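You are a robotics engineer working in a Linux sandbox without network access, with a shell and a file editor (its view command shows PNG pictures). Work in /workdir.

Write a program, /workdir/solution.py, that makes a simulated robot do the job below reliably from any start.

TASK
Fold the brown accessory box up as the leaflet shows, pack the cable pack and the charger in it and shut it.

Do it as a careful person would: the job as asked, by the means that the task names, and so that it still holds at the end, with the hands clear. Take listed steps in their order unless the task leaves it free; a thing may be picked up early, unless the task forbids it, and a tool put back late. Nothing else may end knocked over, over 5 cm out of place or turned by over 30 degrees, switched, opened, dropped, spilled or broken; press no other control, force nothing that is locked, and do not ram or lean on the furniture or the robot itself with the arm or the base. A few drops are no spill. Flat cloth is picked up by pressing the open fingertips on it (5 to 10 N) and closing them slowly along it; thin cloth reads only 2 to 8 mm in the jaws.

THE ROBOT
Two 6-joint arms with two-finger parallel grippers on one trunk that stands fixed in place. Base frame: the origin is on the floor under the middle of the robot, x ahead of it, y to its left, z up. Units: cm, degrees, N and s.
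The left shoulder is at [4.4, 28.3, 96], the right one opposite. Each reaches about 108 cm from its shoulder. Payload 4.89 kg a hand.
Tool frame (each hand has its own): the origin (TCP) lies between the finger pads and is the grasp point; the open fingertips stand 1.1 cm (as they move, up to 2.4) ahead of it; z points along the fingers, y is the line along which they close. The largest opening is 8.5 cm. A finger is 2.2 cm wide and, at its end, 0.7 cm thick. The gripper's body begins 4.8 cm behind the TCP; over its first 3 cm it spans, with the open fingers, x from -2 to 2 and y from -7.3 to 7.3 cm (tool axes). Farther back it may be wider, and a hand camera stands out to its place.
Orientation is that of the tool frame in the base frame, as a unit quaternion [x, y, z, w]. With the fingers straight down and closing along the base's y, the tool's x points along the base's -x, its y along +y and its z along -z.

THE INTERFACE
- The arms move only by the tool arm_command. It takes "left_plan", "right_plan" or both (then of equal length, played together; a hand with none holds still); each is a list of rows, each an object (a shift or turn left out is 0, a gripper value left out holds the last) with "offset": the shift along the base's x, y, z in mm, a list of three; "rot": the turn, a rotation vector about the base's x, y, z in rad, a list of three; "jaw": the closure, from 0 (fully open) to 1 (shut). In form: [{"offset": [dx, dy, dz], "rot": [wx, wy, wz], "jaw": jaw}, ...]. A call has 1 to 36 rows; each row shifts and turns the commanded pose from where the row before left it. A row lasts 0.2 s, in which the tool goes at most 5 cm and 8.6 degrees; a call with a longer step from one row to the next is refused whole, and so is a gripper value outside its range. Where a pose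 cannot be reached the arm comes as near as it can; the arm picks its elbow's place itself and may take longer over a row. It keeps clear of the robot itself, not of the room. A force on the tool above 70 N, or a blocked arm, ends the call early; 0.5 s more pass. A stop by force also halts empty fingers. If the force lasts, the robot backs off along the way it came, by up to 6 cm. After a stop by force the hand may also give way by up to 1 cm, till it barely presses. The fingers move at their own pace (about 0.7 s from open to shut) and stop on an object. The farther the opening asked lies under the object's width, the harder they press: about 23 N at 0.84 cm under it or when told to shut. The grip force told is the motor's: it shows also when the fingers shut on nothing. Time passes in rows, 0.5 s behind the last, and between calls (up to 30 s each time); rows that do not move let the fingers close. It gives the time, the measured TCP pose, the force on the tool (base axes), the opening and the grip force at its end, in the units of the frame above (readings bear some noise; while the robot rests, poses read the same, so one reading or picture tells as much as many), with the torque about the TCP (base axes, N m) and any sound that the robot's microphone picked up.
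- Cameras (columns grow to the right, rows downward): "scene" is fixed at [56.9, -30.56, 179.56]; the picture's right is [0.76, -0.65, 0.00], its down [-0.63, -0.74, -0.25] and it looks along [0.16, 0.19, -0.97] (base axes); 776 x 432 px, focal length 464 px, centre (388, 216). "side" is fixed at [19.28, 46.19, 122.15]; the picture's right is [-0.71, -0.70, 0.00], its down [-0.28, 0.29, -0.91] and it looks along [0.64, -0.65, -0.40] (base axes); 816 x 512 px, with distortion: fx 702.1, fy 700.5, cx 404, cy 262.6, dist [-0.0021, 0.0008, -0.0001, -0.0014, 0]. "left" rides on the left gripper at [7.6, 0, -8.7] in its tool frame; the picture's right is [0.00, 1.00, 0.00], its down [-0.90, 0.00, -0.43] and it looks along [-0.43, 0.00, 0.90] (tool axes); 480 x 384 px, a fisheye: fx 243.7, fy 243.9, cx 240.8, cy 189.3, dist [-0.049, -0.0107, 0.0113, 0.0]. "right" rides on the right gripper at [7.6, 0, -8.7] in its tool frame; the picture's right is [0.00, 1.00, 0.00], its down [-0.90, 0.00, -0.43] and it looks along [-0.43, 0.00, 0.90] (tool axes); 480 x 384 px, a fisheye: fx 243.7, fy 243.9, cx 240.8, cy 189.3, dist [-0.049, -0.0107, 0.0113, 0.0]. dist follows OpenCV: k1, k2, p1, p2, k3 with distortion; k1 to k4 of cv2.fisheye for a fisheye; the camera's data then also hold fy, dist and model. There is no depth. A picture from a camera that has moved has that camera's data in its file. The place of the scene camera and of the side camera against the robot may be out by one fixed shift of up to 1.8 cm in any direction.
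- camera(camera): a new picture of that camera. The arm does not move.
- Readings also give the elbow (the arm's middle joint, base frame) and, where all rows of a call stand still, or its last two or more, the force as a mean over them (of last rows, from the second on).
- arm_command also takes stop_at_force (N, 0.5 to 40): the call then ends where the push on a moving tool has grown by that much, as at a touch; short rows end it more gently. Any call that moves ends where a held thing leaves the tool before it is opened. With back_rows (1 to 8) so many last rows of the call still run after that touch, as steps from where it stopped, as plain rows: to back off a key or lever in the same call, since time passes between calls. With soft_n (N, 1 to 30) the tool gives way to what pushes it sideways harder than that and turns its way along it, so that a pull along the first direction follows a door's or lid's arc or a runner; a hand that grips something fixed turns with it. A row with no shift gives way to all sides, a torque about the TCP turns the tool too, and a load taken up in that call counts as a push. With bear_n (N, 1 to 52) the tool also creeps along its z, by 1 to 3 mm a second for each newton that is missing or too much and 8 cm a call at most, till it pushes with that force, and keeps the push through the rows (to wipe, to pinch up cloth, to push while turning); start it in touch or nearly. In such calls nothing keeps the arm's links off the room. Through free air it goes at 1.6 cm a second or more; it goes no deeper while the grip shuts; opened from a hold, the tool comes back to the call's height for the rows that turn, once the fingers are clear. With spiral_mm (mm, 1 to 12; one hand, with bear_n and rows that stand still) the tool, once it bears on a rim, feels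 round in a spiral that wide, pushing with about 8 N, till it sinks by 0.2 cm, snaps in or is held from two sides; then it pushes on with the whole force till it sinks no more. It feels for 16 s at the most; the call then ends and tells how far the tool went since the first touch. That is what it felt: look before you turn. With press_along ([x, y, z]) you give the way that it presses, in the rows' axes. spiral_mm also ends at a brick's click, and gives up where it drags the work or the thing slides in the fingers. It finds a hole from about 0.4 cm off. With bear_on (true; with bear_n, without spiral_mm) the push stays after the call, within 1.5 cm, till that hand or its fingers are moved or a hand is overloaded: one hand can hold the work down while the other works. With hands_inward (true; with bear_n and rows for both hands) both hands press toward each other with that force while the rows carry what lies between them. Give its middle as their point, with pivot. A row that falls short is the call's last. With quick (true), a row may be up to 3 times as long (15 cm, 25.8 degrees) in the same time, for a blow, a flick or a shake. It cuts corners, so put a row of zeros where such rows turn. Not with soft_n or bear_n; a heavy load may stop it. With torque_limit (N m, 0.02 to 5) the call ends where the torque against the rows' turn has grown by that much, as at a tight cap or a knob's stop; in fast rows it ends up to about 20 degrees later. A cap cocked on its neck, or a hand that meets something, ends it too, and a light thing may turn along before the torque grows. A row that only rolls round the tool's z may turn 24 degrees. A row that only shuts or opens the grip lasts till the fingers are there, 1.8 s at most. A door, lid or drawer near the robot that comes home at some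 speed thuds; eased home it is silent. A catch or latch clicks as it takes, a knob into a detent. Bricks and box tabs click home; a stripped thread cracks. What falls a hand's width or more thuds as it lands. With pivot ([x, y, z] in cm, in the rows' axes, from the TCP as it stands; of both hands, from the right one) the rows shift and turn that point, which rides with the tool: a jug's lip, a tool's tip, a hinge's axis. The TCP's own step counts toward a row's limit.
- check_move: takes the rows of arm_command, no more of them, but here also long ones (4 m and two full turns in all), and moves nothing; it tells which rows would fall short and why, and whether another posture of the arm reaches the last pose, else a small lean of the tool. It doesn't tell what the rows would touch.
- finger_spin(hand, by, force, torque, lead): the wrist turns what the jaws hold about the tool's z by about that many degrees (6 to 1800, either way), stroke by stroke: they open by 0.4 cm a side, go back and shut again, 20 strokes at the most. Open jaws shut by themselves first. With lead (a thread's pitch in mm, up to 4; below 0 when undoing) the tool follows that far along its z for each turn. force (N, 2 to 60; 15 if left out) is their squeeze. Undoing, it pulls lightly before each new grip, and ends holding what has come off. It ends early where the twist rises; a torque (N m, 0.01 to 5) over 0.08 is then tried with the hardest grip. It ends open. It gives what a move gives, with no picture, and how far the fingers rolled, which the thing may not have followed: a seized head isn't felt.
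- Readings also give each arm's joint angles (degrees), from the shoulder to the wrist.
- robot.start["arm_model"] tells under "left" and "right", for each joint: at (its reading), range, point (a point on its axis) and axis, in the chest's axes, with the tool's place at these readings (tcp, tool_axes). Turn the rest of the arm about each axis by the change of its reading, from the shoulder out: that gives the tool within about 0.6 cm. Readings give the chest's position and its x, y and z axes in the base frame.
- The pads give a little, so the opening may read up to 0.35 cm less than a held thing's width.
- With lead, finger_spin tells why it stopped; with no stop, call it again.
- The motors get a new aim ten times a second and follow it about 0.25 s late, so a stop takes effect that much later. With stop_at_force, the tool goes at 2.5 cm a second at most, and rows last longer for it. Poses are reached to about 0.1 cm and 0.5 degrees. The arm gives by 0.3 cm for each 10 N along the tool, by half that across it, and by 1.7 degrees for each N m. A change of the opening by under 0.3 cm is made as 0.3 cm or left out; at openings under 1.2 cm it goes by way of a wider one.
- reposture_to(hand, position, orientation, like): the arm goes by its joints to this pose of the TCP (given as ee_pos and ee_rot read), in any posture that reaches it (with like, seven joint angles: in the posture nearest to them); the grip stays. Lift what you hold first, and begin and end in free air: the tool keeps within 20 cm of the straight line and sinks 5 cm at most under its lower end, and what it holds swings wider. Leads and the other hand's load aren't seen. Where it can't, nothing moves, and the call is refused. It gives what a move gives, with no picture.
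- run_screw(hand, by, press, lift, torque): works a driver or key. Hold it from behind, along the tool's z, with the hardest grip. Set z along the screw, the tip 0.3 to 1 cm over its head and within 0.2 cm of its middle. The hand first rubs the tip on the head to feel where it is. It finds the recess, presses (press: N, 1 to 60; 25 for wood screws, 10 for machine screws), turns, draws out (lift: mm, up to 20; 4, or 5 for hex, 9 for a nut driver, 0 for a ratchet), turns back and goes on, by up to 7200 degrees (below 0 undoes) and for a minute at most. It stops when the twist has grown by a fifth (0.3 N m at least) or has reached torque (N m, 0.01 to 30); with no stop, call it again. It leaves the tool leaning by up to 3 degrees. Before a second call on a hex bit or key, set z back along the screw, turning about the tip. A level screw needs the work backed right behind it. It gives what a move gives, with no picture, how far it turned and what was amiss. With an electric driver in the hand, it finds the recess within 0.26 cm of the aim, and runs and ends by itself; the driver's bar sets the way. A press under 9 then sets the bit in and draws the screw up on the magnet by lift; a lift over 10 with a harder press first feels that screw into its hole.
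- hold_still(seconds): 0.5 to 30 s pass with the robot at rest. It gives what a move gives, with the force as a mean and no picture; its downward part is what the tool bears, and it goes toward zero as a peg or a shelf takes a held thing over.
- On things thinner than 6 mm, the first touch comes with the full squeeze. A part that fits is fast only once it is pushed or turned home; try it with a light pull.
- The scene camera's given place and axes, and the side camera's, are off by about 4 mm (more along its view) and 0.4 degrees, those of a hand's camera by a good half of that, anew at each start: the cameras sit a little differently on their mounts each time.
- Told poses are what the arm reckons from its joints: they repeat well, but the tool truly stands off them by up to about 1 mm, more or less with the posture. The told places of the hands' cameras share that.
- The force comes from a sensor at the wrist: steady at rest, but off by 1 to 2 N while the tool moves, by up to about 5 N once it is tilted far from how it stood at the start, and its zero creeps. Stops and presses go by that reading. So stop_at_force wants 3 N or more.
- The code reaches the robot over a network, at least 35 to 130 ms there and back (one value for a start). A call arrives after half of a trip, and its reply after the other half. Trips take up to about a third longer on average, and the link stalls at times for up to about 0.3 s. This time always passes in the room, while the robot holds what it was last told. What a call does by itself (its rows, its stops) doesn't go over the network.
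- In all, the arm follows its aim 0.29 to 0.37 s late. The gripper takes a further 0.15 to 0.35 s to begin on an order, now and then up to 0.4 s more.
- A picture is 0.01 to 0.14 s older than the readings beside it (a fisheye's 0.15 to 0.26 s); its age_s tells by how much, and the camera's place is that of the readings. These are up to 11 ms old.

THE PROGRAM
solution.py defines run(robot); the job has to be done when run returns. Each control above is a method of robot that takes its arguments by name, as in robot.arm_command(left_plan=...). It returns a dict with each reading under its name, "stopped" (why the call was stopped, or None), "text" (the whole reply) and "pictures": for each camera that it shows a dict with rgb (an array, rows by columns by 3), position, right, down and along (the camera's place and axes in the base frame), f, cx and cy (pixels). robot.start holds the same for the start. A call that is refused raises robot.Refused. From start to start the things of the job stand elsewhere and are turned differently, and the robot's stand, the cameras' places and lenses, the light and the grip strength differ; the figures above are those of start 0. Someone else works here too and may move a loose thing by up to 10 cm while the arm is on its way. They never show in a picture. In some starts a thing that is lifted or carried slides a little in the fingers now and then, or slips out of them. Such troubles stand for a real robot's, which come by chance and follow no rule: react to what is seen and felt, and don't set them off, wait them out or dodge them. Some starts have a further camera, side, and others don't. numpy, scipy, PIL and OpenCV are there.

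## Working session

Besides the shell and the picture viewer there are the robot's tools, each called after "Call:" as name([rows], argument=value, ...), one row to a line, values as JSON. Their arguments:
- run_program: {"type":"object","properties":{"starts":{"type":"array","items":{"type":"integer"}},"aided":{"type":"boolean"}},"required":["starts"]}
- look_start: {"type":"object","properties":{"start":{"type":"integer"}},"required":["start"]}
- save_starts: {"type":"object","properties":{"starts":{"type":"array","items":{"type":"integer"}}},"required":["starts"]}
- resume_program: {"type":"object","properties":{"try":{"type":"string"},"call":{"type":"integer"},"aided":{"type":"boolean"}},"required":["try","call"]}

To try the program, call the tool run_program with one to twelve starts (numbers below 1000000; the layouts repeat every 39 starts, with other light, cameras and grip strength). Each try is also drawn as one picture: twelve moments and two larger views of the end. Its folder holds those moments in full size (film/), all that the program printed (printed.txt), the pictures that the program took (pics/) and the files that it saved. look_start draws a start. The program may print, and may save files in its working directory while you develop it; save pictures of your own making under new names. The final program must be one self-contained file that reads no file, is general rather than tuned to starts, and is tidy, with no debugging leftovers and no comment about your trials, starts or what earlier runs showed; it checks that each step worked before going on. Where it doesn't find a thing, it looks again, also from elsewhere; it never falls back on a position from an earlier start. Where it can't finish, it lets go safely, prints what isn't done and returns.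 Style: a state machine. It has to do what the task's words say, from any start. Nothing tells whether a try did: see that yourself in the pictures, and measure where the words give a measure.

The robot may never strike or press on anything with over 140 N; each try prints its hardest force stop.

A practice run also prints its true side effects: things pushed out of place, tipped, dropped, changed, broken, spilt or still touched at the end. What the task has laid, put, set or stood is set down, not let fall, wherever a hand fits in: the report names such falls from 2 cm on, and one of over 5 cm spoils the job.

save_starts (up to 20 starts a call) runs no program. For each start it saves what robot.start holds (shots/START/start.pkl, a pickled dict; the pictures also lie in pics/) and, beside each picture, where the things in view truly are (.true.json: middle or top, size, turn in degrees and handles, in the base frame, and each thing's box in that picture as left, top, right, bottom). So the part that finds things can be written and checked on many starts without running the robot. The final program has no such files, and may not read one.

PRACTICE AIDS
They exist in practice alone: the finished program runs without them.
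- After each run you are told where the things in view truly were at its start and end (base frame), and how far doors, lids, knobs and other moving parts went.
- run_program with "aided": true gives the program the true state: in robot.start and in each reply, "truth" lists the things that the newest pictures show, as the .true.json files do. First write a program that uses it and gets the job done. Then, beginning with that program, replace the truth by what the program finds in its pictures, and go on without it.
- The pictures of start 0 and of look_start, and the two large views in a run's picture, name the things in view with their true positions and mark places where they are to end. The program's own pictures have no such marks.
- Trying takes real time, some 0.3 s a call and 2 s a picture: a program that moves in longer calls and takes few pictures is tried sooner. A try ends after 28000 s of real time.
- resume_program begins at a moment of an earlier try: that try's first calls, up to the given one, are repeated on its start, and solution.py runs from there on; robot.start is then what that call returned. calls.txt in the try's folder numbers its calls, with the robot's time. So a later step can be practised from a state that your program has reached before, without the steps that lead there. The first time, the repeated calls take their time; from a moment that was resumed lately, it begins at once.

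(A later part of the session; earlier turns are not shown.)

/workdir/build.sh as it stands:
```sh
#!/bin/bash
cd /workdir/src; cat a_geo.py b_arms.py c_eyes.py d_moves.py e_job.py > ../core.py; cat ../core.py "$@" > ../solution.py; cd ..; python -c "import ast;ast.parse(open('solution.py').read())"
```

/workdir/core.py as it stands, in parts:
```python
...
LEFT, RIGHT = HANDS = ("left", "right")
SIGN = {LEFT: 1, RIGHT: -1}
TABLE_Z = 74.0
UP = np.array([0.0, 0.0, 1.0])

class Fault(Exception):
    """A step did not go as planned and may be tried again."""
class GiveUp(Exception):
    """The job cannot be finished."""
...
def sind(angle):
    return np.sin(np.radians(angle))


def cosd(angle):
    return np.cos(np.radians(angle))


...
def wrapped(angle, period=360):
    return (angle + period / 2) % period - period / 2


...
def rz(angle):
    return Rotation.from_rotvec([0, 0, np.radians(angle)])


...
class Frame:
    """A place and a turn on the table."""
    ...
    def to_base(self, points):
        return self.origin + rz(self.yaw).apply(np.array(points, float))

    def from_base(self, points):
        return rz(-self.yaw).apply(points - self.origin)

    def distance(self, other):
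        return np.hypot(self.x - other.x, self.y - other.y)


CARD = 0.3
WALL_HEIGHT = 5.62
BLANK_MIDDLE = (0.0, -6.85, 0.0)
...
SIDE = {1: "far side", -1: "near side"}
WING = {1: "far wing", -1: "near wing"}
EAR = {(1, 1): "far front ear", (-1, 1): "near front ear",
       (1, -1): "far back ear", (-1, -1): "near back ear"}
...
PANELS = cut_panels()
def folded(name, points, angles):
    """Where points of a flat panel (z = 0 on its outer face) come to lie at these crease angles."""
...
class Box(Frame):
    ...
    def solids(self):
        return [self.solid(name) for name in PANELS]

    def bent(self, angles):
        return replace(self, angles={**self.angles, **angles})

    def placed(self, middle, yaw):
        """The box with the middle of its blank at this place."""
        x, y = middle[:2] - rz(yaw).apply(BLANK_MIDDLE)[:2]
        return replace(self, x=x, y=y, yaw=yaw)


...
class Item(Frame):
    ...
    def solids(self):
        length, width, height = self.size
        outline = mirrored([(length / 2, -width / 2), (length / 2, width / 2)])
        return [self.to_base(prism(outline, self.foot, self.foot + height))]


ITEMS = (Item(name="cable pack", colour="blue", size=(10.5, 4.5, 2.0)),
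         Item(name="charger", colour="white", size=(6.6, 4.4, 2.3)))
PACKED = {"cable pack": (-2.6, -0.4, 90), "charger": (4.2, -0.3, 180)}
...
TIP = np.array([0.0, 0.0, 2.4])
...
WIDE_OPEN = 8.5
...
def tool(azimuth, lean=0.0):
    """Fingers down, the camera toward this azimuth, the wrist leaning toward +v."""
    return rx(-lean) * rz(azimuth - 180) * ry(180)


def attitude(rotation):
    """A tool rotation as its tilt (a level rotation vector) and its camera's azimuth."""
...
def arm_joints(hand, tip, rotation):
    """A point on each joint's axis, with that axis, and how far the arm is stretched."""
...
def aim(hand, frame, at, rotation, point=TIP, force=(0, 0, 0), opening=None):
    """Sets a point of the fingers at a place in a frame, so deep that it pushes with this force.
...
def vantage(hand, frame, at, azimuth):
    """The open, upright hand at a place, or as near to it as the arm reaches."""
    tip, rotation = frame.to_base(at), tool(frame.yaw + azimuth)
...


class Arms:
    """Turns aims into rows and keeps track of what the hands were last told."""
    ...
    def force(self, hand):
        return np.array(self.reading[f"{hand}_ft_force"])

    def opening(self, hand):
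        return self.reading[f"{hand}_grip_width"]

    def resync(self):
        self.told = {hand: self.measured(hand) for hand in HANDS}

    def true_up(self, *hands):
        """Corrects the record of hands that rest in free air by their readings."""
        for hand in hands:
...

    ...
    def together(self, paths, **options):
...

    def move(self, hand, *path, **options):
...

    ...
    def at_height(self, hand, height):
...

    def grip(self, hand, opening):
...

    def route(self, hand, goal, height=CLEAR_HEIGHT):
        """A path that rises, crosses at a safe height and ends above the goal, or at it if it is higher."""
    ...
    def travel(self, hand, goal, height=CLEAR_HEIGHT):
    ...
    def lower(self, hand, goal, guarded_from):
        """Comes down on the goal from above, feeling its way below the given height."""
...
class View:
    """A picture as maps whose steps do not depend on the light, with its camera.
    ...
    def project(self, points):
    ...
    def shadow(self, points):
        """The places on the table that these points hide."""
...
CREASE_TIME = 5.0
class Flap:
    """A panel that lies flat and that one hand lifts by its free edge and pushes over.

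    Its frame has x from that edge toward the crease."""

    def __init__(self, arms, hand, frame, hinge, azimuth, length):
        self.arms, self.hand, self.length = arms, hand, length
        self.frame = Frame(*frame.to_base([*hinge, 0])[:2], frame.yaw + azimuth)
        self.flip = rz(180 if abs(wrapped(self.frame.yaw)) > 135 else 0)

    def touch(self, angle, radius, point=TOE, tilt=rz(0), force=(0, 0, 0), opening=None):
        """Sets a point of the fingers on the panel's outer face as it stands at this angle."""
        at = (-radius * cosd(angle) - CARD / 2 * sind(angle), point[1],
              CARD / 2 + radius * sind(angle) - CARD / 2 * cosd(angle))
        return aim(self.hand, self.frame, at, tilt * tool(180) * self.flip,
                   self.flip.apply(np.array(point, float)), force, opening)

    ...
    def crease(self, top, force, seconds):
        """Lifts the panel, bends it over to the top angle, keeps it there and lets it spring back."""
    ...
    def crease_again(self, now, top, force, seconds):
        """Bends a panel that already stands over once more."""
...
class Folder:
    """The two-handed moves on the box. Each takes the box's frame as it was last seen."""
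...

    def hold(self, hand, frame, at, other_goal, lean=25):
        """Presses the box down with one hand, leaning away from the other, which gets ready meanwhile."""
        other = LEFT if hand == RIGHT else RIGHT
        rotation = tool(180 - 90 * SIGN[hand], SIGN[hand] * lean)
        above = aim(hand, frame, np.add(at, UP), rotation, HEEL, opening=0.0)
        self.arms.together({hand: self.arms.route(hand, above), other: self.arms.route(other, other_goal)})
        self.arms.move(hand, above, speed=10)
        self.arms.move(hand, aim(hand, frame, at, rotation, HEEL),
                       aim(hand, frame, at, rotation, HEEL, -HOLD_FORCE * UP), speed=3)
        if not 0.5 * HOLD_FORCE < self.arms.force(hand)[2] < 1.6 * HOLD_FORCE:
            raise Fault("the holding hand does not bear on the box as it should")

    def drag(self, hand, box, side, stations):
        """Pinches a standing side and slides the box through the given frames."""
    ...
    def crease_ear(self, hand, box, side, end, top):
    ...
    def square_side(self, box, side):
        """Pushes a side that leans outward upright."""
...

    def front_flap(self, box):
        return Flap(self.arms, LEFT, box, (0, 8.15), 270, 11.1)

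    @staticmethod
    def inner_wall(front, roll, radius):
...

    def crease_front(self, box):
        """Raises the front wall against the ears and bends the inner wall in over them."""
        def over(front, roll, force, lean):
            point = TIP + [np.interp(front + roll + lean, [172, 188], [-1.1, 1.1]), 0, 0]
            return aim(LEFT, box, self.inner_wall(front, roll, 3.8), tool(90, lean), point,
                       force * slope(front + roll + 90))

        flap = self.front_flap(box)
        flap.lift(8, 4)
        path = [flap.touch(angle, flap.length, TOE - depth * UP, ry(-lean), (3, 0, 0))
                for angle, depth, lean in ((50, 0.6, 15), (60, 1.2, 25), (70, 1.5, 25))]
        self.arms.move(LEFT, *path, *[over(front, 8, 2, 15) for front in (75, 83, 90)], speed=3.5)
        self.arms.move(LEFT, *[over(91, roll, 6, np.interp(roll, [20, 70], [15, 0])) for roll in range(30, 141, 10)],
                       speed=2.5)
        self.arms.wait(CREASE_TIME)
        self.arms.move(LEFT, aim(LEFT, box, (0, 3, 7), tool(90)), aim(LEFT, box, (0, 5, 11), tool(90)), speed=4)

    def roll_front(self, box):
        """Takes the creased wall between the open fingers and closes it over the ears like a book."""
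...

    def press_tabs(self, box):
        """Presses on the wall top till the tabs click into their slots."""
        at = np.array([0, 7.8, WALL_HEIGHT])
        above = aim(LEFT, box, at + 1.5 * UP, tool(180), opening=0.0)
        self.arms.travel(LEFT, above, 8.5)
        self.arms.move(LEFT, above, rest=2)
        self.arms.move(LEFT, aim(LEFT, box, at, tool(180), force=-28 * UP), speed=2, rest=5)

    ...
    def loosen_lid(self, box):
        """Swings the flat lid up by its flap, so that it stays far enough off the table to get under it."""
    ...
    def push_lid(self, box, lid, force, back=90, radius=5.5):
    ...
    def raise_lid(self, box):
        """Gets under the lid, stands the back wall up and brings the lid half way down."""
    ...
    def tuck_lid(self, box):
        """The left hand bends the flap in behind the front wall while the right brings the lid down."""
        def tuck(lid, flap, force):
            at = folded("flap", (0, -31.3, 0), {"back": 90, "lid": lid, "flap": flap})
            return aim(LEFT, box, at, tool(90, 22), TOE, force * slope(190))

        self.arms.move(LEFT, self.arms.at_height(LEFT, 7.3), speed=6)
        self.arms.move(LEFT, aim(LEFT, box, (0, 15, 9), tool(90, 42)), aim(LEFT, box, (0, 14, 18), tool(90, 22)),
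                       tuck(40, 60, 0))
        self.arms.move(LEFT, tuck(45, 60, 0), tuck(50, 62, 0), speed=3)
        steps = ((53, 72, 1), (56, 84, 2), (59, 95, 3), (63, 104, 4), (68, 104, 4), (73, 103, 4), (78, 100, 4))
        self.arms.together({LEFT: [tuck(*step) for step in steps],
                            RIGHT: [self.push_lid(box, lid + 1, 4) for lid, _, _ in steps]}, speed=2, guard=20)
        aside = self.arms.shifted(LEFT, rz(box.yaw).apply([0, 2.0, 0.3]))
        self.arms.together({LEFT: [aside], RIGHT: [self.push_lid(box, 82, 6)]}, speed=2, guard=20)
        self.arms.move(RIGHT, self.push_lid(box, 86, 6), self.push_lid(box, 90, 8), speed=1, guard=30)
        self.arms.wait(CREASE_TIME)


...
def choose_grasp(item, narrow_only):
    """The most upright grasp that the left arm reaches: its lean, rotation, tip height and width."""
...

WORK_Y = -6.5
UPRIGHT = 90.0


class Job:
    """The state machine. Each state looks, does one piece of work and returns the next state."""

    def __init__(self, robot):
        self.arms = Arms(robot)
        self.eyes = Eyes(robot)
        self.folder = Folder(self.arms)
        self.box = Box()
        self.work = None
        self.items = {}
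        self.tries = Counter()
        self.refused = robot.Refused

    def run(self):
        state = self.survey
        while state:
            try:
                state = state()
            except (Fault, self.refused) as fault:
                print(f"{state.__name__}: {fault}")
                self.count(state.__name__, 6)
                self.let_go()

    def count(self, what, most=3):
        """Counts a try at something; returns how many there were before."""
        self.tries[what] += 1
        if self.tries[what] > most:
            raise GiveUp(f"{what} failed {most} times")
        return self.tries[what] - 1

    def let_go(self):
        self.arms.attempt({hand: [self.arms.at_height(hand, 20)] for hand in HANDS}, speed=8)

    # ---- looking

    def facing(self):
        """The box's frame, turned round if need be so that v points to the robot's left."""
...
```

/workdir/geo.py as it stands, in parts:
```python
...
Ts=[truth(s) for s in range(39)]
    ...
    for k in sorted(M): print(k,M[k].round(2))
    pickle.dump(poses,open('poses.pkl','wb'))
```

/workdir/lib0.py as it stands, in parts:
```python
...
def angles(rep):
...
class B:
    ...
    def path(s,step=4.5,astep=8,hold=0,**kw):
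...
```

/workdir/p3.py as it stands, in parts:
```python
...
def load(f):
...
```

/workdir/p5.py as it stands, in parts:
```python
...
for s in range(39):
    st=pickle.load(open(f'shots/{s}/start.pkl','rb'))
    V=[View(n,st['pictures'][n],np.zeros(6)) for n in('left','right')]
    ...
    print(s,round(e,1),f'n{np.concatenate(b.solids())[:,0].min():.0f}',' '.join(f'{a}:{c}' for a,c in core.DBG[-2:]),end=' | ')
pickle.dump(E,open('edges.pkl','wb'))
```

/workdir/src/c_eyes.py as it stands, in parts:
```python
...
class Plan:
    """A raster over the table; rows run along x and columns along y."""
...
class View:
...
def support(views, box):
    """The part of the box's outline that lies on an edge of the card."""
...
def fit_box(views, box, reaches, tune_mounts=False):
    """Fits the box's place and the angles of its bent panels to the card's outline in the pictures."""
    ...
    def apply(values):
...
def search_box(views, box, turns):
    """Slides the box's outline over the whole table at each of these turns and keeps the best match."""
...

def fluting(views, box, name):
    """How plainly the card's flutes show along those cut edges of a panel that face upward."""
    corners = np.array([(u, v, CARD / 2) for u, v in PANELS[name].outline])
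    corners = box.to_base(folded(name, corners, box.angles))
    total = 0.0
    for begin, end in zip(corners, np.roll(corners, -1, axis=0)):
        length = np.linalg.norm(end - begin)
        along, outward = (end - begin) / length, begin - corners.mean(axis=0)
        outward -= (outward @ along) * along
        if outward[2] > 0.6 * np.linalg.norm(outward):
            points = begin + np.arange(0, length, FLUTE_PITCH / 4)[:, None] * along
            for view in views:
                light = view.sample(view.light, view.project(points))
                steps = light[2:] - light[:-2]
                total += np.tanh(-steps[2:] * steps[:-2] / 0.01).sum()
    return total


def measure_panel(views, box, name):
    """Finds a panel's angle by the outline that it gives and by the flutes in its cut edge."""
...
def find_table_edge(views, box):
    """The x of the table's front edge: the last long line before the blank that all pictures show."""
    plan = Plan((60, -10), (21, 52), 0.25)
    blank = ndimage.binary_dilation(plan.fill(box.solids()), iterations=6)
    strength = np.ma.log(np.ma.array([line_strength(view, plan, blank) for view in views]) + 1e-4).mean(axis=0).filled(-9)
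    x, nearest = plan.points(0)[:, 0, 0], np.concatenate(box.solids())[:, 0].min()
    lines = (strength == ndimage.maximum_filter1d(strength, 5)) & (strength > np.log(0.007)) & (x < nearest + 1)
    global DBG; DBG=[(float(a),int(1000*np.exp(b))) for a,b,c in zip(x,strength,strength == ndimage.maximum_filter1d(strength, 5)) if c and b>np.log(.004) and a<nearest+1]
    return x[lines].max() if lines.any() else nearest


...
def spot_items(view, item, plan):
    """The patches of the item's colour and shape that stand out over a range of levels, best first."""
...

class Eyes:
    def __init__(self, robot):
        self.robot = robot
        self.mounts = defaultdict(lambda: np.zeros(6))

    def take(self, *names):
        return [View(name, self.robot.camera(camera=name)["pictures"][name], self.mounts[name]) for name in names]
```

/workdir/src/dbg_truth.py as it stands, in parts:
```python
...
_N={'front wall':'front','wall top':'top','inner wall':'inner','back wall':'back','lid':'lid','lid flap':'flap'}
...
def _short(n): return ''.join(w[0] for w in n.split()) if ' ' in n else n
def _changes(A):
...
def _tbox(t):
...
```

View /tmp/m.png

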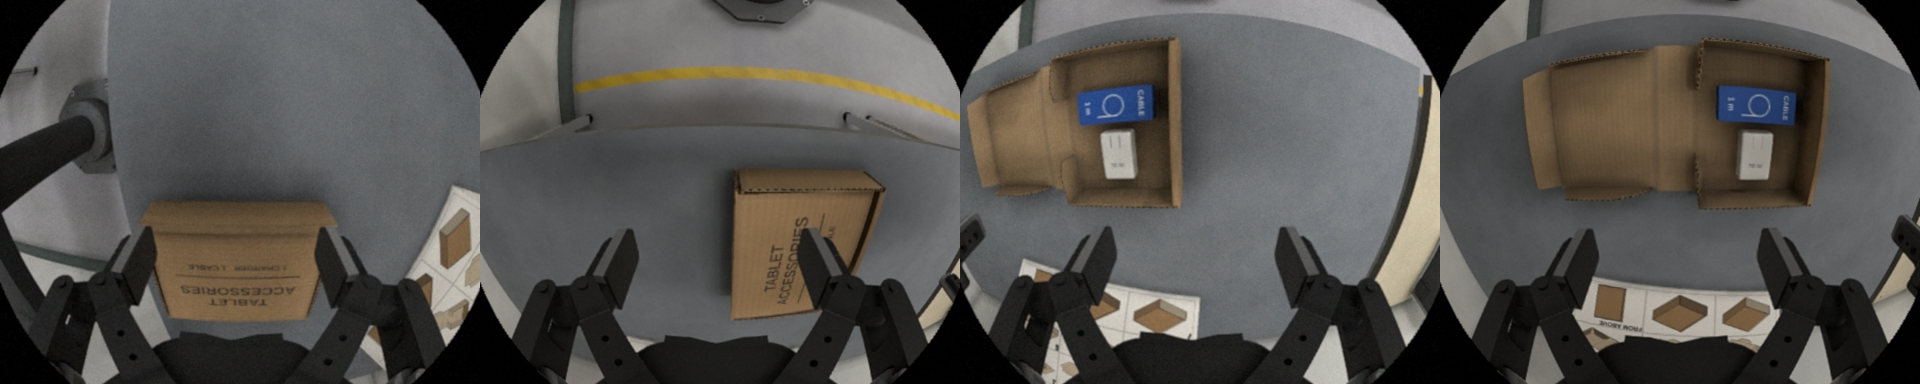

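```bash
cd /workdir && python - <<'EOF'
p='/workdir/src/c_eyes.py'; s=open(p).read()
a=s.index("    global DBG"); b=s.index("    return x[lines]")
s=s[:a]+s[b:]
s=s.replace("(x < nearest + 1)","(x < nearest + 5)")
s=s.replace("def fluting(",'''def locate_box(views, box):
    """The box near where it was, or wherever else it is clearly seen better."""
    near = fit_box(views, box, (10, 6, 3))
    if support(views, near) > 0.85:
        return near
    elsewhere = search_box(views, box, range(-60, 61, 4))
    return elsewhere if support(views, elsewhere) > support(views, near) + 0.1 else near


def fluting(''')
a=s.index("class Eyes")
s=s[:a]+'''def find_item(views, item, plan):
    """The item where most pictures agree on it, as the first of them shows it; None if none does."""
    found = [patch for view in views for patch in spot_items(view, item, plan)]
    votes = [sum(patch.distance(other) < 3.5 for other in found) for patch in found]
    return found[np.argmax(votes)] if found else None


'''+s[a:]
open(p,'w').write(s)

p='/workdir/src/d_moves.py'; s=open(p).read()
s=s.replace('''    Its frame has x from that edge toward the crease."""

    def __init__(self, arms, hand, frame, hinge, azimuth, length):
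        self.arms, self.hand, self.length = arms, hand, length
''','''    Its frame has x from that edge toward the crease. Each further attempt meets the edge at another level."""

    def __init__(self, arms, hand, frame, hinge, azimuth, length, attempt):
        self.arms, self.hand, self.length = arms, hand, length
        self.level = (0.0, 0.12, -0.1)[attempt % 3]
''')
s=s.replace("              CARD / 2 + radius * sind(angle) - CARD / 2 * cosd(angle))","              self.level + CARD / 2 + radius * sind(angle) - CARD / 2 * cosd(angle))")
s=s.replace('''    def hold(self, hand, frame, at, other_goal, lean=25):
        """Presses the box down with one hand, leaning away from the other, which gets ready meanwhile."""
        other = LEFT if hand == RIGHT else RIGHT
''','''    def hold(self, hand, frame, at, lean):
        """Presses the box down with one hand, leaning away from the other, which looks on."""
        other = OTHER[hand]
        other_goal = vantage(other, frame, (2.5, at[1] - 17 * SIGN[hand], 20), 180)
''')
s=s.replace('''    def front_flap(self, box):
        return Flap(self.arms, LEFT, box, (0, 8.15), 270, 11.1)

''','')
s=s.replace("def crease_front(self, box):","def crease_front(self, box, attempt):").replace("flap = self.front_flap(box)","flap = Flap(self.arms, LEFT, box, (0, 8.15), 270, 11.1, attempt)")
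s=s.replace('''    def press_tabs(self, box):
        """Presses on the wall top till the tabs click into their slots."""
        at = np.array([0, 7.8, WALL_HEIGHT])''','''    def press_tabs(self, box, u):
        """Presses on the wall top, so that the tabs click into their slots."""
        at = np.array([u, 7.8, WALL_HEIGHT])''')
s=s.replace("self.push_lid(box, 90, 8), speed=1","self.push_lid(box, 90, 3), speed=1")
open(p,'w').write(s)
p='/workdir/src/a_geo.py'; s=open(p).read()
s=s.replace("SIGN = {LEFT: 1, RIGHT: -1}\n","SIGN = {LEFT: 1, RIGHT: -1}\nOTHER = {LEFT: RIGHT, RIGHT: LEFT}\n")
open(p,'w').write(s)

p='/workdir/src/e_job.py'; s=open(p).read()
a=s.index("WORK_Y = -6.5")
s=s[:a]+'''WORK_Y = -6.5
TABLE_PLAN = Plan((74, 2), (32, 55), 0.15)
LOOKOUTS = ((66, 25, 36), (76, 14, 26), (72, 42, 30), (56, 20, 36))
FRONT_STAGES = {"flat": (0, 0, 0), "raised": (45, 0, 0), "creased": (52, 57, 21), "hooked": (70, 70, 50),
                "locked": (90, 90, 90)}


class Job:
    """The state machine. Each state looks, does one piece of work and returns the next state."""

    def __init__(self, robot):
        self.arms = Arms(robot)
        self.eyes = Eyes(robot)
        self.folder = Folder(self.arms)
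        self.box = None
        self.work = None
        self.items = {}
        self.views = []
        self.tries = Counter()
        self.refused = robot.Refused

    def run(self):
        state = self.survey
        while state:
            try:
                state = state()
            except (Fault, self.refused) as fault:
                print(f"{state.__name__}: {fault}")
                self.let_go()
                self.count(state.__name__, 6)

    def count(self, what, most=4):
        """Counts a try at something; returns how many there were before."""
        self.tries[what] += 1
        if self.tries[what] > most:
            raise GiveUp(f"{what} failed {most} times")
        return self.tries[what] - 1

    def let_go(self):
        for hand in HANDS:
            if self.arms.grips(hand):
                self.arms.grip(hand, min(self.arms.opening(hand) + 1.5, WIDE_OPEN))
        for _ in range(3):
            if not self.arms.attempt({hand: [self.arms.at_height(hand, 20)] for hand in HANDS}, speed=8):
                break

    # ---- looking

    def facing(self):
        """The box's frame, turned round if need be so that v points to the robot's left."""
        return Frame(self.box.x, self.box.y, wrapped(self.box.yaw, 180))

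    def overlook(self, frame, left, right, azimuths=(180, 180)):
        self.arms.together({hand: self.arms.route(hand, vantage(hand, frame, at, azimuth), 14)
                            for hand, at, azimuth in zip(HANDS, (left, right), azimuths)}, rest=2)
        self.arms.true_up(*HANDS)
        self.views = self.eyes.take(*HANDS)
        return self.views

    def look(self, *panels, shapes=({},), v=0):
        """Finds the box, picks the best of the shapes that it may have and measures the given panels."""
        for u, height in ((2.5, 21), (-4, 28), (6, 24)):
            views = self.overlook(self.facing(), (u, v + 10.5, height), (u, v - 10.5, height))
            box = max((locate_box(views, self.box.bent(shape)) for shape in shapes), key=lambda box: support(views, box))
            for name in panels:
                box = measure_panel(views, box, name)
            box = fit_box(views, box, (4, 2))
            if support(views, box) > 0.6:
                moved, self.box = box.distance(self.box), box
                if moved < 4:
                    return
        raise Fault("the box is not seen as it should be")

    def seek(self, item):
        """Finds an item in the last pictures, or else from further places."""
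        found = find_item(self.views, item, TABLE_PLAN)
        for place in LOOKOUTS:
            if found is None:
                self.arms.move(LEFT, *self.arms.route(LEFT, vantage(LEFT, Frame(), place, 180), 14), rest=2)
                self.views = self.eyes.take(LEFT, "scene")
                found = find_item(self.views, item, TABLE_PLAN)
        if found is None:
            raise GiveUp(f"the {item.name} is nowhere to be seen")
        self.items[item.name] = self.grounded(found)

    def grounded(self, item):
        u, v, _ = self.box.from_base(item.origin)
        return replace(item, foot=CARD if abs(u) < 10 and -29 < v < 8 else 0.0)

    def hold(self, hand, at, lean=25):
        """Presses the box down and makes sure that it still lies where it was seen."""
        self.folder.hold(hand, self.facing(), at, lean)
        seen = locate_box(self.eyes.take(OTHER[hand]), self.box)
        if seen.distance(self.box) > 0.8 or abs(wrapped(seen.yaw - self.box.yaw)) > 3:
            raise Fault("the box has moved")
        self.box = replace(seen, angles=self.box.angles)

    # ---- arranging the place of work

    def stations(self):
        """The frames through which the blank slides to the place of work, clear of what stands behind."""
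        turn = wrapped(self.box.yaw)
        outline = self.box.from_base(np.concatenate(self.box.solids())) - BLANK_MIDDLE
        begin, end = self.box.to_base(BLANK_MIDDLE), self.work.to_base(BLANK_MIDDLE)
        frames = []
        for part in np.linspace(0, 1, 4 + int(abs(turn) / 8)):
            yaw = turn * (1 - part)
            x = min(end[0], end[0] + 22 - rz(yaw).apply(outline)[:, 0].max())
            frames.append(self.box.placed(np.array([x, begin[1] + part * (end[1] - begin[1])]), yaw))
        return frames

    def in_the_way(self, item):
        corners = item.solids()[0]
        for frame in [self.box] + self.stations():
            u, v, _ = frame.from_base(corners).T
            if u.min() < 19.5 and u.max() > -19.5 and v.min() < 24.5 and v.max() > -36:
                return True
        return choose_grasp(item, False)[0] > 0

    def put_aside(self, item):
        self.count(f"putting the {item.name} aside", 6)
        others = [other for other in self.items.values() if other is not item]
        places = [replace(item, x=self.work.x + dx, y=WORK_Y + dy, yaw=180, foot=0.0)
                  for dy in (30, 36, 42) for dx in (-3, 3, 9, 14)]
        free = [place for place in places
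                if not self.in_the_way(place) and all(place.distance(other) > 11.5 for other in others)]
        if not free:
            raise GiveUp(f"there is no room to put the {item.name} aside")
        self.carry(item.name, min(free, key=item.distance), 3.0, False)

    def slide_box(self, side):
        self.count("sliding the box into place", 6)
        self.box.yaw = wrapped(self.box.yaw)
        self.arms.travel(LEFT, aim(LEFT, self.work, (0, 30, 21), tool(180)))
        self.folder.drag(RIGHT, self.box, side, self.stations())
        self.box = replace(self.box, x=self.work.x, y=self.work.y, yaw=self.work.yaw)

    def nearer_side(self):
        return -1 if abs(wrapped(self.box.yaw)) < 90 else 1

    def prepare(self, *panels, **how):
        """Looks, clears the items away and, once it can be gripped by a side, slides the box into place."""
        while True:
            self.look(*panels, **how)
            blocking = []
            if self.box.angles["front"] < 80:
                for item in list(self.items.values()):
                    self.seek(item)
                blocking = [item for item in self.items.values() if self.in_the_way(item)]
            astray = self.box.distance(self.work) > 2.5 or abs(wrapped(self.box.yaw)) > 5
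            if blocking:
                self.put_aside(max(blocking, key=lambda item: item.y))
            elif astray and self.box.angles[SIDE[self.nearer_side()]] > 75:
                self.slide_box(self.nearer_side())
            else:
                return

    # ---- states

    def survey(self):
        """Finds the blank, the table's edge and the items, and how the hand cameras sit on their mounts."""
        x, y, height = LOOKOUTS[self.count("finding the blank")]
        self.eyes.mounts.clear()
        wide = self.overlook(Frame(), (x, y, height), (x, y - 60, height))
        self.box = search_box(wide, Box(x, y - 30), range(0, 360, 4))
        if support(wide, self.box) < 0.5:
            raise Fault("the blank is not seen")
        self.work = Frame(np.clip(find_table_edge(wide, self.box) + 10.5, 60, 76), WORK_Y, 0)
        for item in ITEMS:
            self.seek(item)
        views = (wide + self.overlook(self.facing(), (-3, 9, 19), (-3, -16, 19), (90, 270))
                 + self.overlook(self.facing(), (2.5, 10.5, 21), (2.5, -10.5, 21)))
        self.box = fit_box(views, self.box, (8, 5, 3, 3, 2), tune_mounts=True)
        if any(locate_box([view], self.box).distance(self.box) > 0.3 for view in views):
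            raise Fault("the blank has moved between the pictures")
        return self.fold_sides

    def fold_sides(self):
        self.prepare(*SIDE.values())
        nearer = self.nearer_side()
        for side in (nearer, -nearer):
            now = self.box.angles[SIDE[side]]
            if now < 84:
                attempt = self.count(f"folding the {SIDE[side]}", 5)
                away = -side * nearer
                self.hold(LEFT, (0, 4, CARD))
                flap = Flap(self.arms, RIGHT, self.facing(), (away * 10.15, -4), 90 + 90 * away, 5.32, attempt)
                if now < 35:
                    flap.crease(158, 8, CREASE_TIME)
                else:
                    flap.crease_again(now, 164, 10, CREASE_TIME)
                self.box = self.box.bent({SIDE[side]: 90, EAR[side, 1]: -38, EAR[side, -1]: -38})
                return self.fold_sides
        return self.fold_ears

    def fold_ears(self):
        self.prepare(*SIDE.values(), *EAR.values())
        for end, hand in ((-1, RIGHT), (1, LEFT)):
            sides = [side for side in (1, -1) if self.box.angles[EAR[side, end]] < 78]
            if sides:
                self.hold(OTHER[hand], (0, -4 * end, CARD))
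                for side in sides:
                    top = 150 + 5 * self.count(f"folding the {EAR[side, end]}")
                    self.folder.crease_ear(hand, self.box, side, end, top)
                    self.box = self.box.bent({EAR[side, end]: 85})
                return self.fold_ears
        sides = [side for side in (-1, 1) if self.box.angles[SIDE[side]] < 88]
        if not sides or self.tries["standing the sides upright"] == 2:
            return self.fold_front
        self.count("standing the sides upright")
        self.hold(RIGHT, (0, -4, CARD))
        for side in sides:
            self.folder.square_side(self.box, side)
        return self.fold_ears

    def fold_front(self):
        self.prepare("front", shapes=[dict(zip(("front", "top", "inner"), stage)) for stage in FRONT_STAGES.values()])
        now = self.box.angles["front"]
        if now > 85:
            return self.fold_wings
        self.hold(RIGHT, (0, -4, CARD))
        if now < 30 or not self.box.angles["top"]:
            self.folder.crease_front(self.box, self.count("raising the front wall", 5))
        else:
            self.count("locking the front wall")
            self.folder.roll_front(self.box)
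            for u in (0, -5.5, 5.5):
                self.folder.press_tabs(self.box, u)
                if self.arms.clicks >= 2:
                    break
        return self.fold_front

    def fold_wings(self):
        self.prepare(*WING.values(), "flap", v=-12.5)
        for side in (-1, 1):
            now = self.box.angles[WING[side]]
            if now < 90:
                attempt = self.count(f"folding the {WING[side]}", 5)
                self.hold(LEFT, (-side * 1.5, -20, CARD), 30)
                flap = Flap(self.arms, RIGHT, self.box, (side * 9.7, -24), 90 + 90 * side, 4.55, attempt)
                if now < 35:
                    flap.crease(163, 3, CREASE_TIME)
                else:
                    flap.crease_again(now, 172, 4, CREASE_TIME)
                self.box = self.box.bent({WING[side]: 95})
                return self.fold_wings
        if self.box.angles["flap"] < 35:
            attempt = self.count("folding the flap", 5)
            self.hold(LEFT, (0, -16, CARD), 30)
            # The flap is only bent a little: its spring is what holds the lid shut.
            Flap(self.arms, RIGHT, self.box, (0, -28.76), 90, 4.55, attempt).crease(116, 3, 0)
            self.box = self.box.bent({"flap": 58})
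            return self.fold_wings
        return self.pack

    def is_packed(self, item):
        u, v, _ = self.box.from_base(item.solids()[0]).T
        return abs(u).max() < 8.6 and -7.6 < v.min() and v.max() < 6.2

    def pack(self):
        self.prepare()
        for item in list(self.items.values()):
            self.seek(item)
        for name, item in self.items.items():
            if not self.is_packed(item):
                self.count(f"packing the {name}", 6)
                u, v, yaw = PACKED[name]
                x, y, _ = self.box.to_base((u, v, 0))
                self.carry(name, replace(item, x=x, y=y, yaw=self.box.yaw + yaw, foot=CARD), WALL_HEIGHT + 1.5, True)
                return self.pack
        return self.shut

    def shut(self):
        self.look(shapes=[{"back": back, "lid": lid} for back, lid in ((88, 92), (86, 80), (70, 60), (55, 50),
                                                                        (35, 30), (15, 20), (0, 0))])
        if self.box.angles["back"] + self.box.angles["lid"] > 172:
            return None
        self.count("shutting the lid")
        self.hold(LEFT, (0, 7.8, WALL_HEIGHT), 45)
        if self.box.angles["back"] < 10:
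            self.folder.loosen_lid(self.box)
        self.folder.raise_lid(self.box)
        self.folder.tuck_lid(self.box)
        self.box = self.box.bent({"flap": 85})
        return self.shut

    # ---- handling the things to pack

    def sight(self, name, narrow_only):
        """Brings the open left hand over an item and looks till it is seen right below."""
        for _ in range(4):
            item = self.items[name]
            above = aim(LEFT, item, (0, 0, 0), choose_grasp(item, narrow_only)[1], opening=WIDE_OPEN)
            self.arms.together({LEFT: self.arms.route(LEFT, above),
                                RIGHT: [vantage(RIGHT, Frame(), (66, min(item.y, WORK_Y) - 28, 24), 180)]}, rest=2)
            self.views = self.eyes.take(LEFT)
            seen = find_item(self.views, item, Plan(item.origin, (12, 12), 0.08))
            if seen is None:
                self.seek(item)
                continue
            self.items[name] = self.grounded(seen)
            if item.distance(seen) < 2 and abs(wrapped(item.yaw - seen.yaw, 180)) < 15:
                return self.items[name]
        raise Fault(f"the {name} is not seen where it was")

    def carry(self, name, place, lift, narrow_only):
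        item = self.sight(name, narrow_only)
        _, rotation, height, width = choose_grasp(item, narrow_only)
        around = aim(LEFT, item, height * UP, rotation, opening=width + 1.9)
        self.arms.travel(LEFT, around)
        self.arms.lower(LEFT, around, item.foot + item.size[2] + 1)
        self.arms.grip(LEFT, width - 0.7)
        if abs(self.arms.opening(LEFT) - width + 0.1) > 0.45:
            raise Fault(f"the {name} is not between the fingers")
        azimuth = attitude(rotation)[2]
        place = replace(place, yaw=170 + wrapped(place.yaw + azimuth - 170, 180) - azimuth)
        height -= item.foot
        self.arms.move(LEFT, self.arms.at_height(LEFT, height + lift), aim(LEFT, place, (height + lift) * UP, rotation), speed=15)
        self.arms.lower(LEFT, aim(LEFT, place, (height + place.foot + 0.3) * UP, rotation), height + lift - 1)
        self.arms.attempt({LEFT: [aim(LEFT, place, (height + place.foot - 0.1) * UP, rotation)]}, speed=1, guard=4)
        self.arms.grip(LEFT, width + 1.0)
        self.items[name] = place


def run(robot):
    job = Job(robot)
    try:
        job.run()
    except GiveUp as reason:
        print(f"Not done: {reason}")
        job.let_go()
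'''
open(p,'w').write(s)
p='/workdir/src/b_arms.py'; s=open(p).read()
s=s.replace('''    def resync(self):''','''    def grips(self, hand):
        return self.reading[f"{hand}_finger_force"] > 5 and self.opening(hand) > 0.15

    def resync(self):''')
open(p,'w').write(s)
EOF
cat > src/dbg_cmp.py <<'EOF'
_B={}
def _cmp(s,tag,panels=()):
    r=s.eyes.robot
    if 'box' not in _T:
        print(r.n,r.time,tag,'%.1f,%.1f,%.0f'%(s.box.x,s.box.y,s.box.yaw),'s%.2f'%support(s.views,s.box)*(tag=='look'),' '.join(f'{_short(n)}{s.box.angles[n]:.0f}' for n in panels if s.box.angles[n]),file=_log); return
    t=_tbox(r.t); b=s.box; c=_changes(_B)
    e=' '.join(f'{_short(n)}{b.angles[n]-t.angles[n]:+.0f}' for n in panels if abs(b.angles[n]-t.angles[n])>2.5)
    sup=support(s.views,b) if tag=='look' else 1
    bad=b.distance(t)>.15 or abs(wrapped(b.yaw-t.yaw))>.5 or e or sup<.8
    print(r.n,r.time,tag,c,f'ERR({b.x-t.x:.2f},{b.y-t.y:.2f},{wrapped(b.yaw-t.yaw):.1f}) s{sup:.2f} {e}',file=_log)
    if bad: print(r.n,tag,f'ERR({b.x-t.x:.2f},{b.y-t.y:.2f},{wrapped(b.yaw-t.yaw):.1f}) s{sup:.2f} {e}')
_look,_hold=Job.look,Job.hold
def look(s,*p,**k): _look(s,*p,**k); _cmp(s,'look',p)
def hold(s,*p,**k): _hold(s,*p,**k); _cmp(s,'held')
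Job.look,Job.hold=look,hold
EOF
./build.sh dbg_truth.py dbg_cmp.py; python -m pyflakes core.py 2>&1 | head
```

```text
python3.13: No module named pyflakes
```

Call:
run_program(starts=[0,2], aided=true)

```text
start 0: the program crashed; ended at 2 s after 1 calls; force stops 0; side effects: none; picture: runs/039_start0/film.png
truly, at the start (base frame, cm): brown accessory box middle [82.8, -26.2, 74.1], turned 173.0 degrees; cable pack middle [85.7, 13.0, 75.0], turned -83.0 degrees; brown accessory box inside top [82.8, -26.3, 74.3], turned 173.0 degrees; charger middle [70.9, 13.4, 75.1], turned 25.0 degrees; brown accessory box right back ear middle [68.7, -35.2, 74.1], turned to 0.0 degrees (shut 90.0, open 0.0); brown accessory box right lid wing middle [68.4, -45.9, 74.1], turned to 0.0 degrees (shut 90.0, open 0.0); brown accessory box right side middle [70.1, -24.5, 74.1], turned to 0.0 degrees (shut 90.0, open 0.0); brown accessory box back wall middle [81.4, -36.9, 74.1], turned to -0.0 degrees (shut 90.0, open 0.0); brown accessory box lid middle [80.1, -47.1, 74.1], turned to 0.0 degrees (shut 90.0, open 0.0); brown accessory box right front ear middle [71.5, -13.8, 74.1], turned to -0.0 degrees (shut 90.0, open 0.0); brown accessory box lid flap middle [78.8, -56.9, 74.1], turned to 0.0 degrees (shut 90.0, open 0.0); brown accessory box front wall middle [84.2, -15.4, 74.1], turned to -0.0 degrees (shut 90.0, open 0.0); brown accessory box left lid wing middle [91.7, -49.0, 74.1], turned to 0.0 degrees (shut 90.0, open 0.0); brown accessory box wall top middle [84.6, -12.5, 74.1], turned to -0.0 degrees (shut 90.0, open 0.0); brown accessory box left back ear middle [94.1, -38.5, 74.1], turned to 0.0 degrees (shut 90.0, open 0.0)
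truly, at the end (base frame, cm): brown accessory box middle [82.8, -26.2, 74.1], turned 173.0 degrees; cable pack middle [85.7, 13.0, 75.0], turned -83.0 degrees; brown accessory box inside top [82.8, -26.3, 74.3], turned 173.0 degrees; charger middle [70.9, 13.4, 75.1], turned 25.0 degrees; brown accessory box right back ear middle [68.7, -35.2, 74.1], turned to 0.0 degrees (shut 90.0, open 0.0); brown accessory box right side middle [70.1, -24.5, 74.1], turned to 0.0 degrees (shut 90.0, open 0.0); brown accessory box right lid wing middle [68.4, -45.9, 74.1], turned to 0.0 degrees (shut 90.0, open 0.0); brown accessory box back wall middle [81.4, -36.9, 74.1], turned to -0.0 degrees (shut 90.0, open 0.0); brown accessory box lid middle [80.1, -47.1, 74.1], turned to 0.0 degrees (shut 90.0, open 0.0); brown accessory box right front ear middle [71.5, -13.8, 74.1], turned to -0.0 degrees (shut 90.0, open 0.0)
truly, parts that move: brown accessory box right back ear turns from 90 (shut) to 0 (open) degrees: 0 at the start, 0 to 0 on the way, 0 at the end; brown accessory box right lid wing turns from 90 (shut) to 0 (open) degrees: 0 at the start, 0 to 0 on the way, 0 at the end; brown accessory box right side turns from 90 (shut) to 0 (open) degrees: 0 at the start, 0 to 0 on the way, 0 at the end; brown accessory box back wall turns from 90 (shut) to 0 (open) degrees: -0 at the start, -0 to -0 on the way, -0 at the end; brown accessory box lid turns from 90 (shut) to 0 (open) degrees: 0 at the start, 0 to 0 on the way, 0 at the end; brown accessory box right front ear turns from 90 (shut) to 0 (open) degrees: -0 at the start, -0 to -0 on the way, -0 at the end; brown accessory box lid flap turns from 90 (shut) to 0 (open) degrees: 0 at the start, 0 to 0 on the way,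 0 at the end; brown accessory box front wall turns from 90 (shut) to 0 (open) degrees: -0 at the start, -0 to -0 on the way, -0 at the end
Traceback (most recent call last):
  File "solution.py", line 1351, in run
    try: _run(r)
         ~~~~^^^
  File "solution.py", line 1291, in run
    job.run()
    ~~~~~~~^^
  File "solution.py", line 989, in run
    state = state()
  File "solution.py", line 1127, in survey
    wide = self.overlook(Frame(), (x, y, height), (x, y - 60, height))
  File "solution.py", line 1017, in overlook
    self.arms.together({hand: self.arms.route(hand, vantage(hand, frame, at, azimuth), 14)
    ~~~~~~~~~~~~~~~~~~^^^^^^^^^^^^^^^^^^^^^^^^^^^^^^^^^^^^^^^^^^^^^^^^^^^^^^^^^^^^^^^^^^^^
  File "solution.py", line 369, in together
    stop = self.attempt(paths, **options)
  File "solution.py", line 360, in attempt
    stop = self.send(samples[first:first + 36], guard)
  File "solution.py", line 345, in send
    self.reading = self.robot.arm_command(**arguments)
                   ~~~~~~~~~~~~~~~~~~~~~~^^^^^^^^^^^^^
  File "solution.py", line 1342, in arm_command
    def arm_command(s,**k): return s.note(s.r.arm_command(**k),' '.join(k))
                                   ~~~~~~^^^^^^^^^^^^^^^^^^^^^^^^^^^^^^^^^^
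  File "solution.py", line 1333, in note
    if _job: tip=_job[0].box.from_base(tip)
                 ^^^^^^^^^^^^^^^^^^^^^
AttributeError: 'NoneType' object has no attribute 'from_base'

start 2: the program crashed; ended at 3 s after 1 calls; force stops 0; side effects: none; picture: runs/039_start2/film.png
truly, at the start (base frame, cm): brown accessory box middle [75.1, -22.2, 74.1], turned -14.0 degrees; cable pack middle [90.9, 21.3, 75.0], turned 145.0 degrees; brown accessory box inside top [75.1, -22.0, 74.3], turned -14.0 degrees; charger middle [65.6, 14.3, 75.1], turned 149.0 degrees; brown accessory box left front ear middle [60.0, -29.5, 74.1], turned to -0.0 degrees (shut 90.0, open 0.0); brown accessory box left side middle [62.7, -19.1, 74.1], turned to 0.0 degrees (shut 90.0, open 0.0); brown accessory box front wall middle [72.4, -32.7, 74.1], turned to -0.0 degrees (shut 90.0, open 0.0); brown accessory box wall top middle [71.7, -35.6, 74.1], turned to -0.0 degrees (shut 90.0, open 0.0); brown accessory box left back ear middle [65.3, -8.7, 74.1], turned to 0.0 degrees (shut 90.0, open 0.0); brown accessory box inner wall middle [71.0, -38.5, 74.1], turned to -0.0 degrees (shut 90.0, open 0.0); brown accessory box back wall middle [77.7, -11.7, 74.1], turned to -0.0 degrees (shut 90.0, open 0.0); brown accessory box left lid wing middle [68.9, 1.5, 74.1], turned to 0.0 degrees (shut 90.0, open 0.0); brown accessory box right front ear middle [84.9, -35.8, 74.1], turned to -0.0 degrees (shut 90.0, open 0.0); brown accessory box right side middle [87.5, -25.4, 74.1], turned to 0.0 degrees (shut 90.0, open 0.0)
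truly, at the end (base frame, cm): brown accessory box middle [75.1, -22.2, 74.1], turned -14.0 degrees; cable pack middle [90.9, 21.3, 75.0], turned 145.0 degrees; brown accessory box inside top [75.1, -22.0, 74.3], turned -14.0 degrees; charger middle [65.6, 14.3, 75.1], turned 149.0 degrees; brown accessory box wall top middle [71.7, -35.6, 74.1], turned to -0.0 degrees (shut 90.0, open 0.0); brown accessory box inner wall middle [71.0, -38.5, 74.1], turned to -0.0 degrees (shut 90.0, open 0.0); brown accessory box front wall middle [72.4, -32.7, 74.1], turned to -0.0 degrees (shut 90.0, open 0.0); brown accessory box left front ear middle [60.0, -29.5, 74.1], turned to -0.0 degrees (shut 90.0, open 0.0); brown accessory box left side middle [62.7, -19.1, 74.1], turned to 0.0 degrees (shut 90.0, open 0.0); brown accessory box right front ear middle [84.9, -35.8, 74.1], turned to -0.0 degrees (shut 90.0, open 0.0); brown accessory box right side middle [87.5, -25.4, 74.1], turned to 0.0 degrees (shut 90.0, open 0.0)
truly, parts that move: brown accessory box left front ear turns from 90 (shut) to 0 (open) degrees: -0 at the start, -0 to -0 on the way, -0 at the end; brown accessory box left side turns from 90 (shut) to 0 (open) degrees: 0 at the start, 0 to 0 on the way, 0 at the end; brown accessory box front wall turns from 90 (shut) to 0 (open) degrees: -0 at the start, -0 to -0 on the way, -0 at the end; brown accessory box wall top turns from 90 (shut) to 0 (open) degrees: -0 at the start, -0 to -0 on the way, -0 at the end; brown accessory box left back ear turns from 90 (shut) to 0 (open) degrees: 0 at the start, 0 to 0 on the way, 0 at the end; brown accessory box inner wall turns from 90 (shut) to 0 (open) degrees: -0 at the start, -0 to -0 on the way, -0 at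 the end; brown accessory box back wall turns from 90 (shut) to 0 (open) degrees: -0 at the start, -0 to -0 on the way, -0 at the end; brown accessory box left lid wing turns from 90 (shut) to 0 (open) degrees: 0 at the start, 0 to 0 on the way, 0 at the end
Traceback (most recent call last):
  File "solution.py", line 1351, in run
    try: _run(r)
         ~~~~^^^
  File "solution.py", line 1291, in run
    job.run()
    ~~~~~~~^^
  File "solution.py", line 989, in run
    state = state()
  File "solution.py", line 1127, in survey
    wide = self.overlook(Frame(), (x, y, height), (x, y - 60, height))
  File "solution.py", line 1017, in overlook
    self.arms.together({hand: self.arms.route(hand, vantage(hand, frame, at, azimuth), 14)
    ~~~~~~~~~~~~~~~~~~^^^^^^^^^^^^^^^^^^^^^^^^^^^^^^^^^^^^^^^^^^^^^^^^^^^^^^^^^^^^^^^^^^^^
  File "solution.py", line 369, in together
    stop = self.attempt(paths, **options)
  File "solution.py", line 360, in attempt
    stop = self.send(samples[first:first + 36], guard)
  File "solution.py", line 345, in send
    self.reading = self.robot.arm_command(**arguments)
                   ~~~~~~~~~~~~~~~~~~~~~~^^^^^^^^^^^^^
  File "solution.py", line 1342, in arm_command
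    def arm_command(s,**k): return s.note(s.r.arm_command(**k),' '.join(k))
                                   ~~~~~~^^^^^^^^^^^^^^^^^^^^^^^^^^^^^^^^^^
  File "solution.py", line 1333, in note
    if _job: tip=_job[0].box.from_base(tip)
                 ^^^^^^^^^^^^^^^^^^^^^
AttributeError: 'NoneType' object has no attribute 'from_base'
```

```bash
cd /workdir && sed -i 's/if _job: tip=/if _job and _job[0].box: tip=/' src/dbg_truth.py && ./build.sh dbg_truth.py dbg_cmp.py && wc -l core.py && cat > dry.py <<'EOF'
# dry run with a kinematic fake robot and a crude renderer: catches exceptions and refused rows
import pickle,sys,os,numpy as np
sys.path.insert(0,'/workdir')
from geo import Ts
s=int(sys.argv[1]); st=pickle.load(open(f'shots/{s}/start.pkl','rb')); P=pickle.load(open('poses.pkl','rb'))[s]; EDGE=pickle.load(open('edges.pkl','rb'))[s]
os.makedirs(f'/tmp/dry{s}',exist_ok=True); os.chdir(f'/tmp/dry{s}')
import solution as c
from solution import *
W=dict(box=Box(*P[0],np.degrees(P[1])))
for i in ITEMS: W[i.name]=replace(i,x=Ts[s][i.name]['centre'][0],y=Ts[s][i.name]['centre'][1],yaw=Ts[s][i.name]['yaw']+90)
def render(pic):
    im=np.full(pic['rgb'].shape,100,np.uint8); v=View('x',pic,np.zeros(6))
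    def poly(p,col):
        p=np.concatenate([np.linspace(a,b,30) for a,b in zip(p,np.roll(p,-1,0))]); cv2.fillPoly(im,[np.round(16*v.project(p)).astype(np.int32)],col,shift=4)
    def solid(p,col):
        sh=v.shadow(p); poly(sh[cv2.convexHull(sh[:,:2].astype(np.float32),returnPoints=False).ravel()],col)
    poly(np.array([(EDGE,-90,74),(EDGE,70,74),(0,70,74),(0,-90,74)]),(140,140,140)); b=W['box']
    for p in b.solids(): solid(p,(150,115,80))
    if b.angles['lid']<80:
        for n,col in(('cable pack',(30,60,170)),('charger',(220,220,220))): solid(W[n].solids()[0][4*(n=='charger'):],col)
    for (a,e),n in EAR.items():
        for q in v.project(b.to_base(folded(n,[(a*15.3,e*y,.15) for y in np.arange(8,11.7,.77)],b.angles))): cv2.circle(im,tuple(np.round(q*16).astype(int)),16,(70,54,36),-1,shift=4)
    return dict(pic,rgb=im)
def truth():
    b=W['box']; T=[dict(name='brown accessory box',centre=[round(b.x,1),round(b.y,1),74.1],yaw=round(b.yaw),tilt=0)]
    if hasattr(c,'_N'):
        T+=[dict(name=k,now=b.angles[n],pivot=b.to_base(folded(PANELS[n].parent,[*PANELS[n].hinge,.15],b.angles))) for k,n in c._N.items()]
    return T+[dict(name=i.name,centre=[round(W[i.name].x,1),round(W[i.name].y,1),75],yaw=round(W[i.name].yaw-90),tilt=0,foot_top_z=[74,76]) for i in ITEMS]
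class R:
    class Refused(Exception): pass
    start=st; r=dict(st); t=0; n=0
    def arm_command(s,stop_at_force=None,**k):
        s.r=dict(s.r,text='',stopped=None); s.n+=1
        for h,rows in k.items():
            h=h[:-5]; assert len(rows)<=36
            for row in rows:
                assert np.linalg.norm(row['offset'])<=50 and np.degrees(np.linalg.norm(row['rot']))<=8.6,row
                s.r[h+'_ee_pos']=np.array(s.r[h+'_ee_pos'])+np.array(row['offset'])/10
                s.r[h+'_ee_rot']=(Rotation.from_rotvec(row['rot'])*Rotation.from_quat(s.r[h+'_ee_rot'])).as_quat()
                Rr=Rotation.from_quat(s.r[h+'_ee_rot']); D=arm_joints(h,s.r[h+'_ee_pos']+Rr.apply(TIP),Rr)[1]
                if D>81: print('stretch',h,s.n,round(D,1),s.r[h+'_ee_pos'].round(1))
                if 'jaw' in row:
                    w=8.5*(1-row['jaw']); on=3.5<w<4 or 5.8<w<6; s.r[h+'_grip_width']=max(w,.9)+.6*on; s.r[h+'_finger_force']=20*on
            s.r[h+'_ft_force']=[0,0,30]
        s.t+=len(rows)*.2+.6; s.r['time_s']=round(s.t); return s.r
    def hold_still(s,seconds): s.t+=seconds+.6; return s.r
    def camera(s,camera):
        pic=dict(st['pictures'][camera])
        if camera in HANDS:
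            Rr=Rotation.from_quat(s.r[camera+'_ee_rot'])
            pic.update(position=s.r[camera+'_ee_pos']+Rr.apply([7.6,0,-8.7]),right=Rr.apply([0,1,0]),down=Rr.apply([-.9026,0,-.4306]),along=Rr.apply([-.4306,0,.9026]))
        return {'pictures':{camera:render(pic)},'truth':truth() if len(sys.argv)<3 else None}
def after(cls,name,f):
    old=getattr(cls,name)
    def new(*a,**k): r=old(*a,**k); f(*a,**k); return r
    setattr(cls,name,new)
def bend(d): W['box']=W['box'].bent(d)
def crease(fl,*a):
    u,v,_=W['box'].from_base(fl.frame.origin); sd=int(np.sign(u))
    bend({'flap':58} if abs(u)<3 else {WING[sd]:96} if v<-15 else {SIDE[sd]:92,EAR[sd,1]:-30,EAR[sd,-1]:-42})
after(Flap,'crease',crease)
after(Folder,'drag',lambda f,h,b,sd,S:W.update(box=replace(W['box'],x=S[-1].x+.3,y=S[-1].y,yaw=S[-1].yaw+1)))
after(Folder,'crease_ear',lambda f,h,b,sd,e,t:bend({EAR[sd,e]:85,SIDE[sd]:86}))
after(Folder,'square_side',lambda f,b,sd:bend({SIDE[sd]:91}))
after(Folder,'crease_front',lambda *a:bend(dict(front=52,top=57,inner=21)))
after(Folder,'roll_front',lambda *a:bend(dict(front=90,top=90,inner=90)))
after(Folder,'tuck_lid',lambda *a:bend(dict(back=88,lid=93,flap=85)))
after(Job,'carry',lambda j,n,p,*a:W.update({n:j.items[n]}))
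r=R(); c.run(r); print(s,r.n,round(r.t),W['box'].angles['lid'])
EOF
for s in 0 2; do python dry.py $s 2>&1 | tail -8 | cut -c1-150 & done; wait
```

```text
1294 core.py
289 look ERR(-0.21,-0.01,-0.1) s0.93 
0 213 555 93
137 look ERR(0.01,-0.00,0.1) s1.00 ffe+3
290 look ERR(-0.23,-0.01,-0.1) s0.95 
2 214 566 93
```

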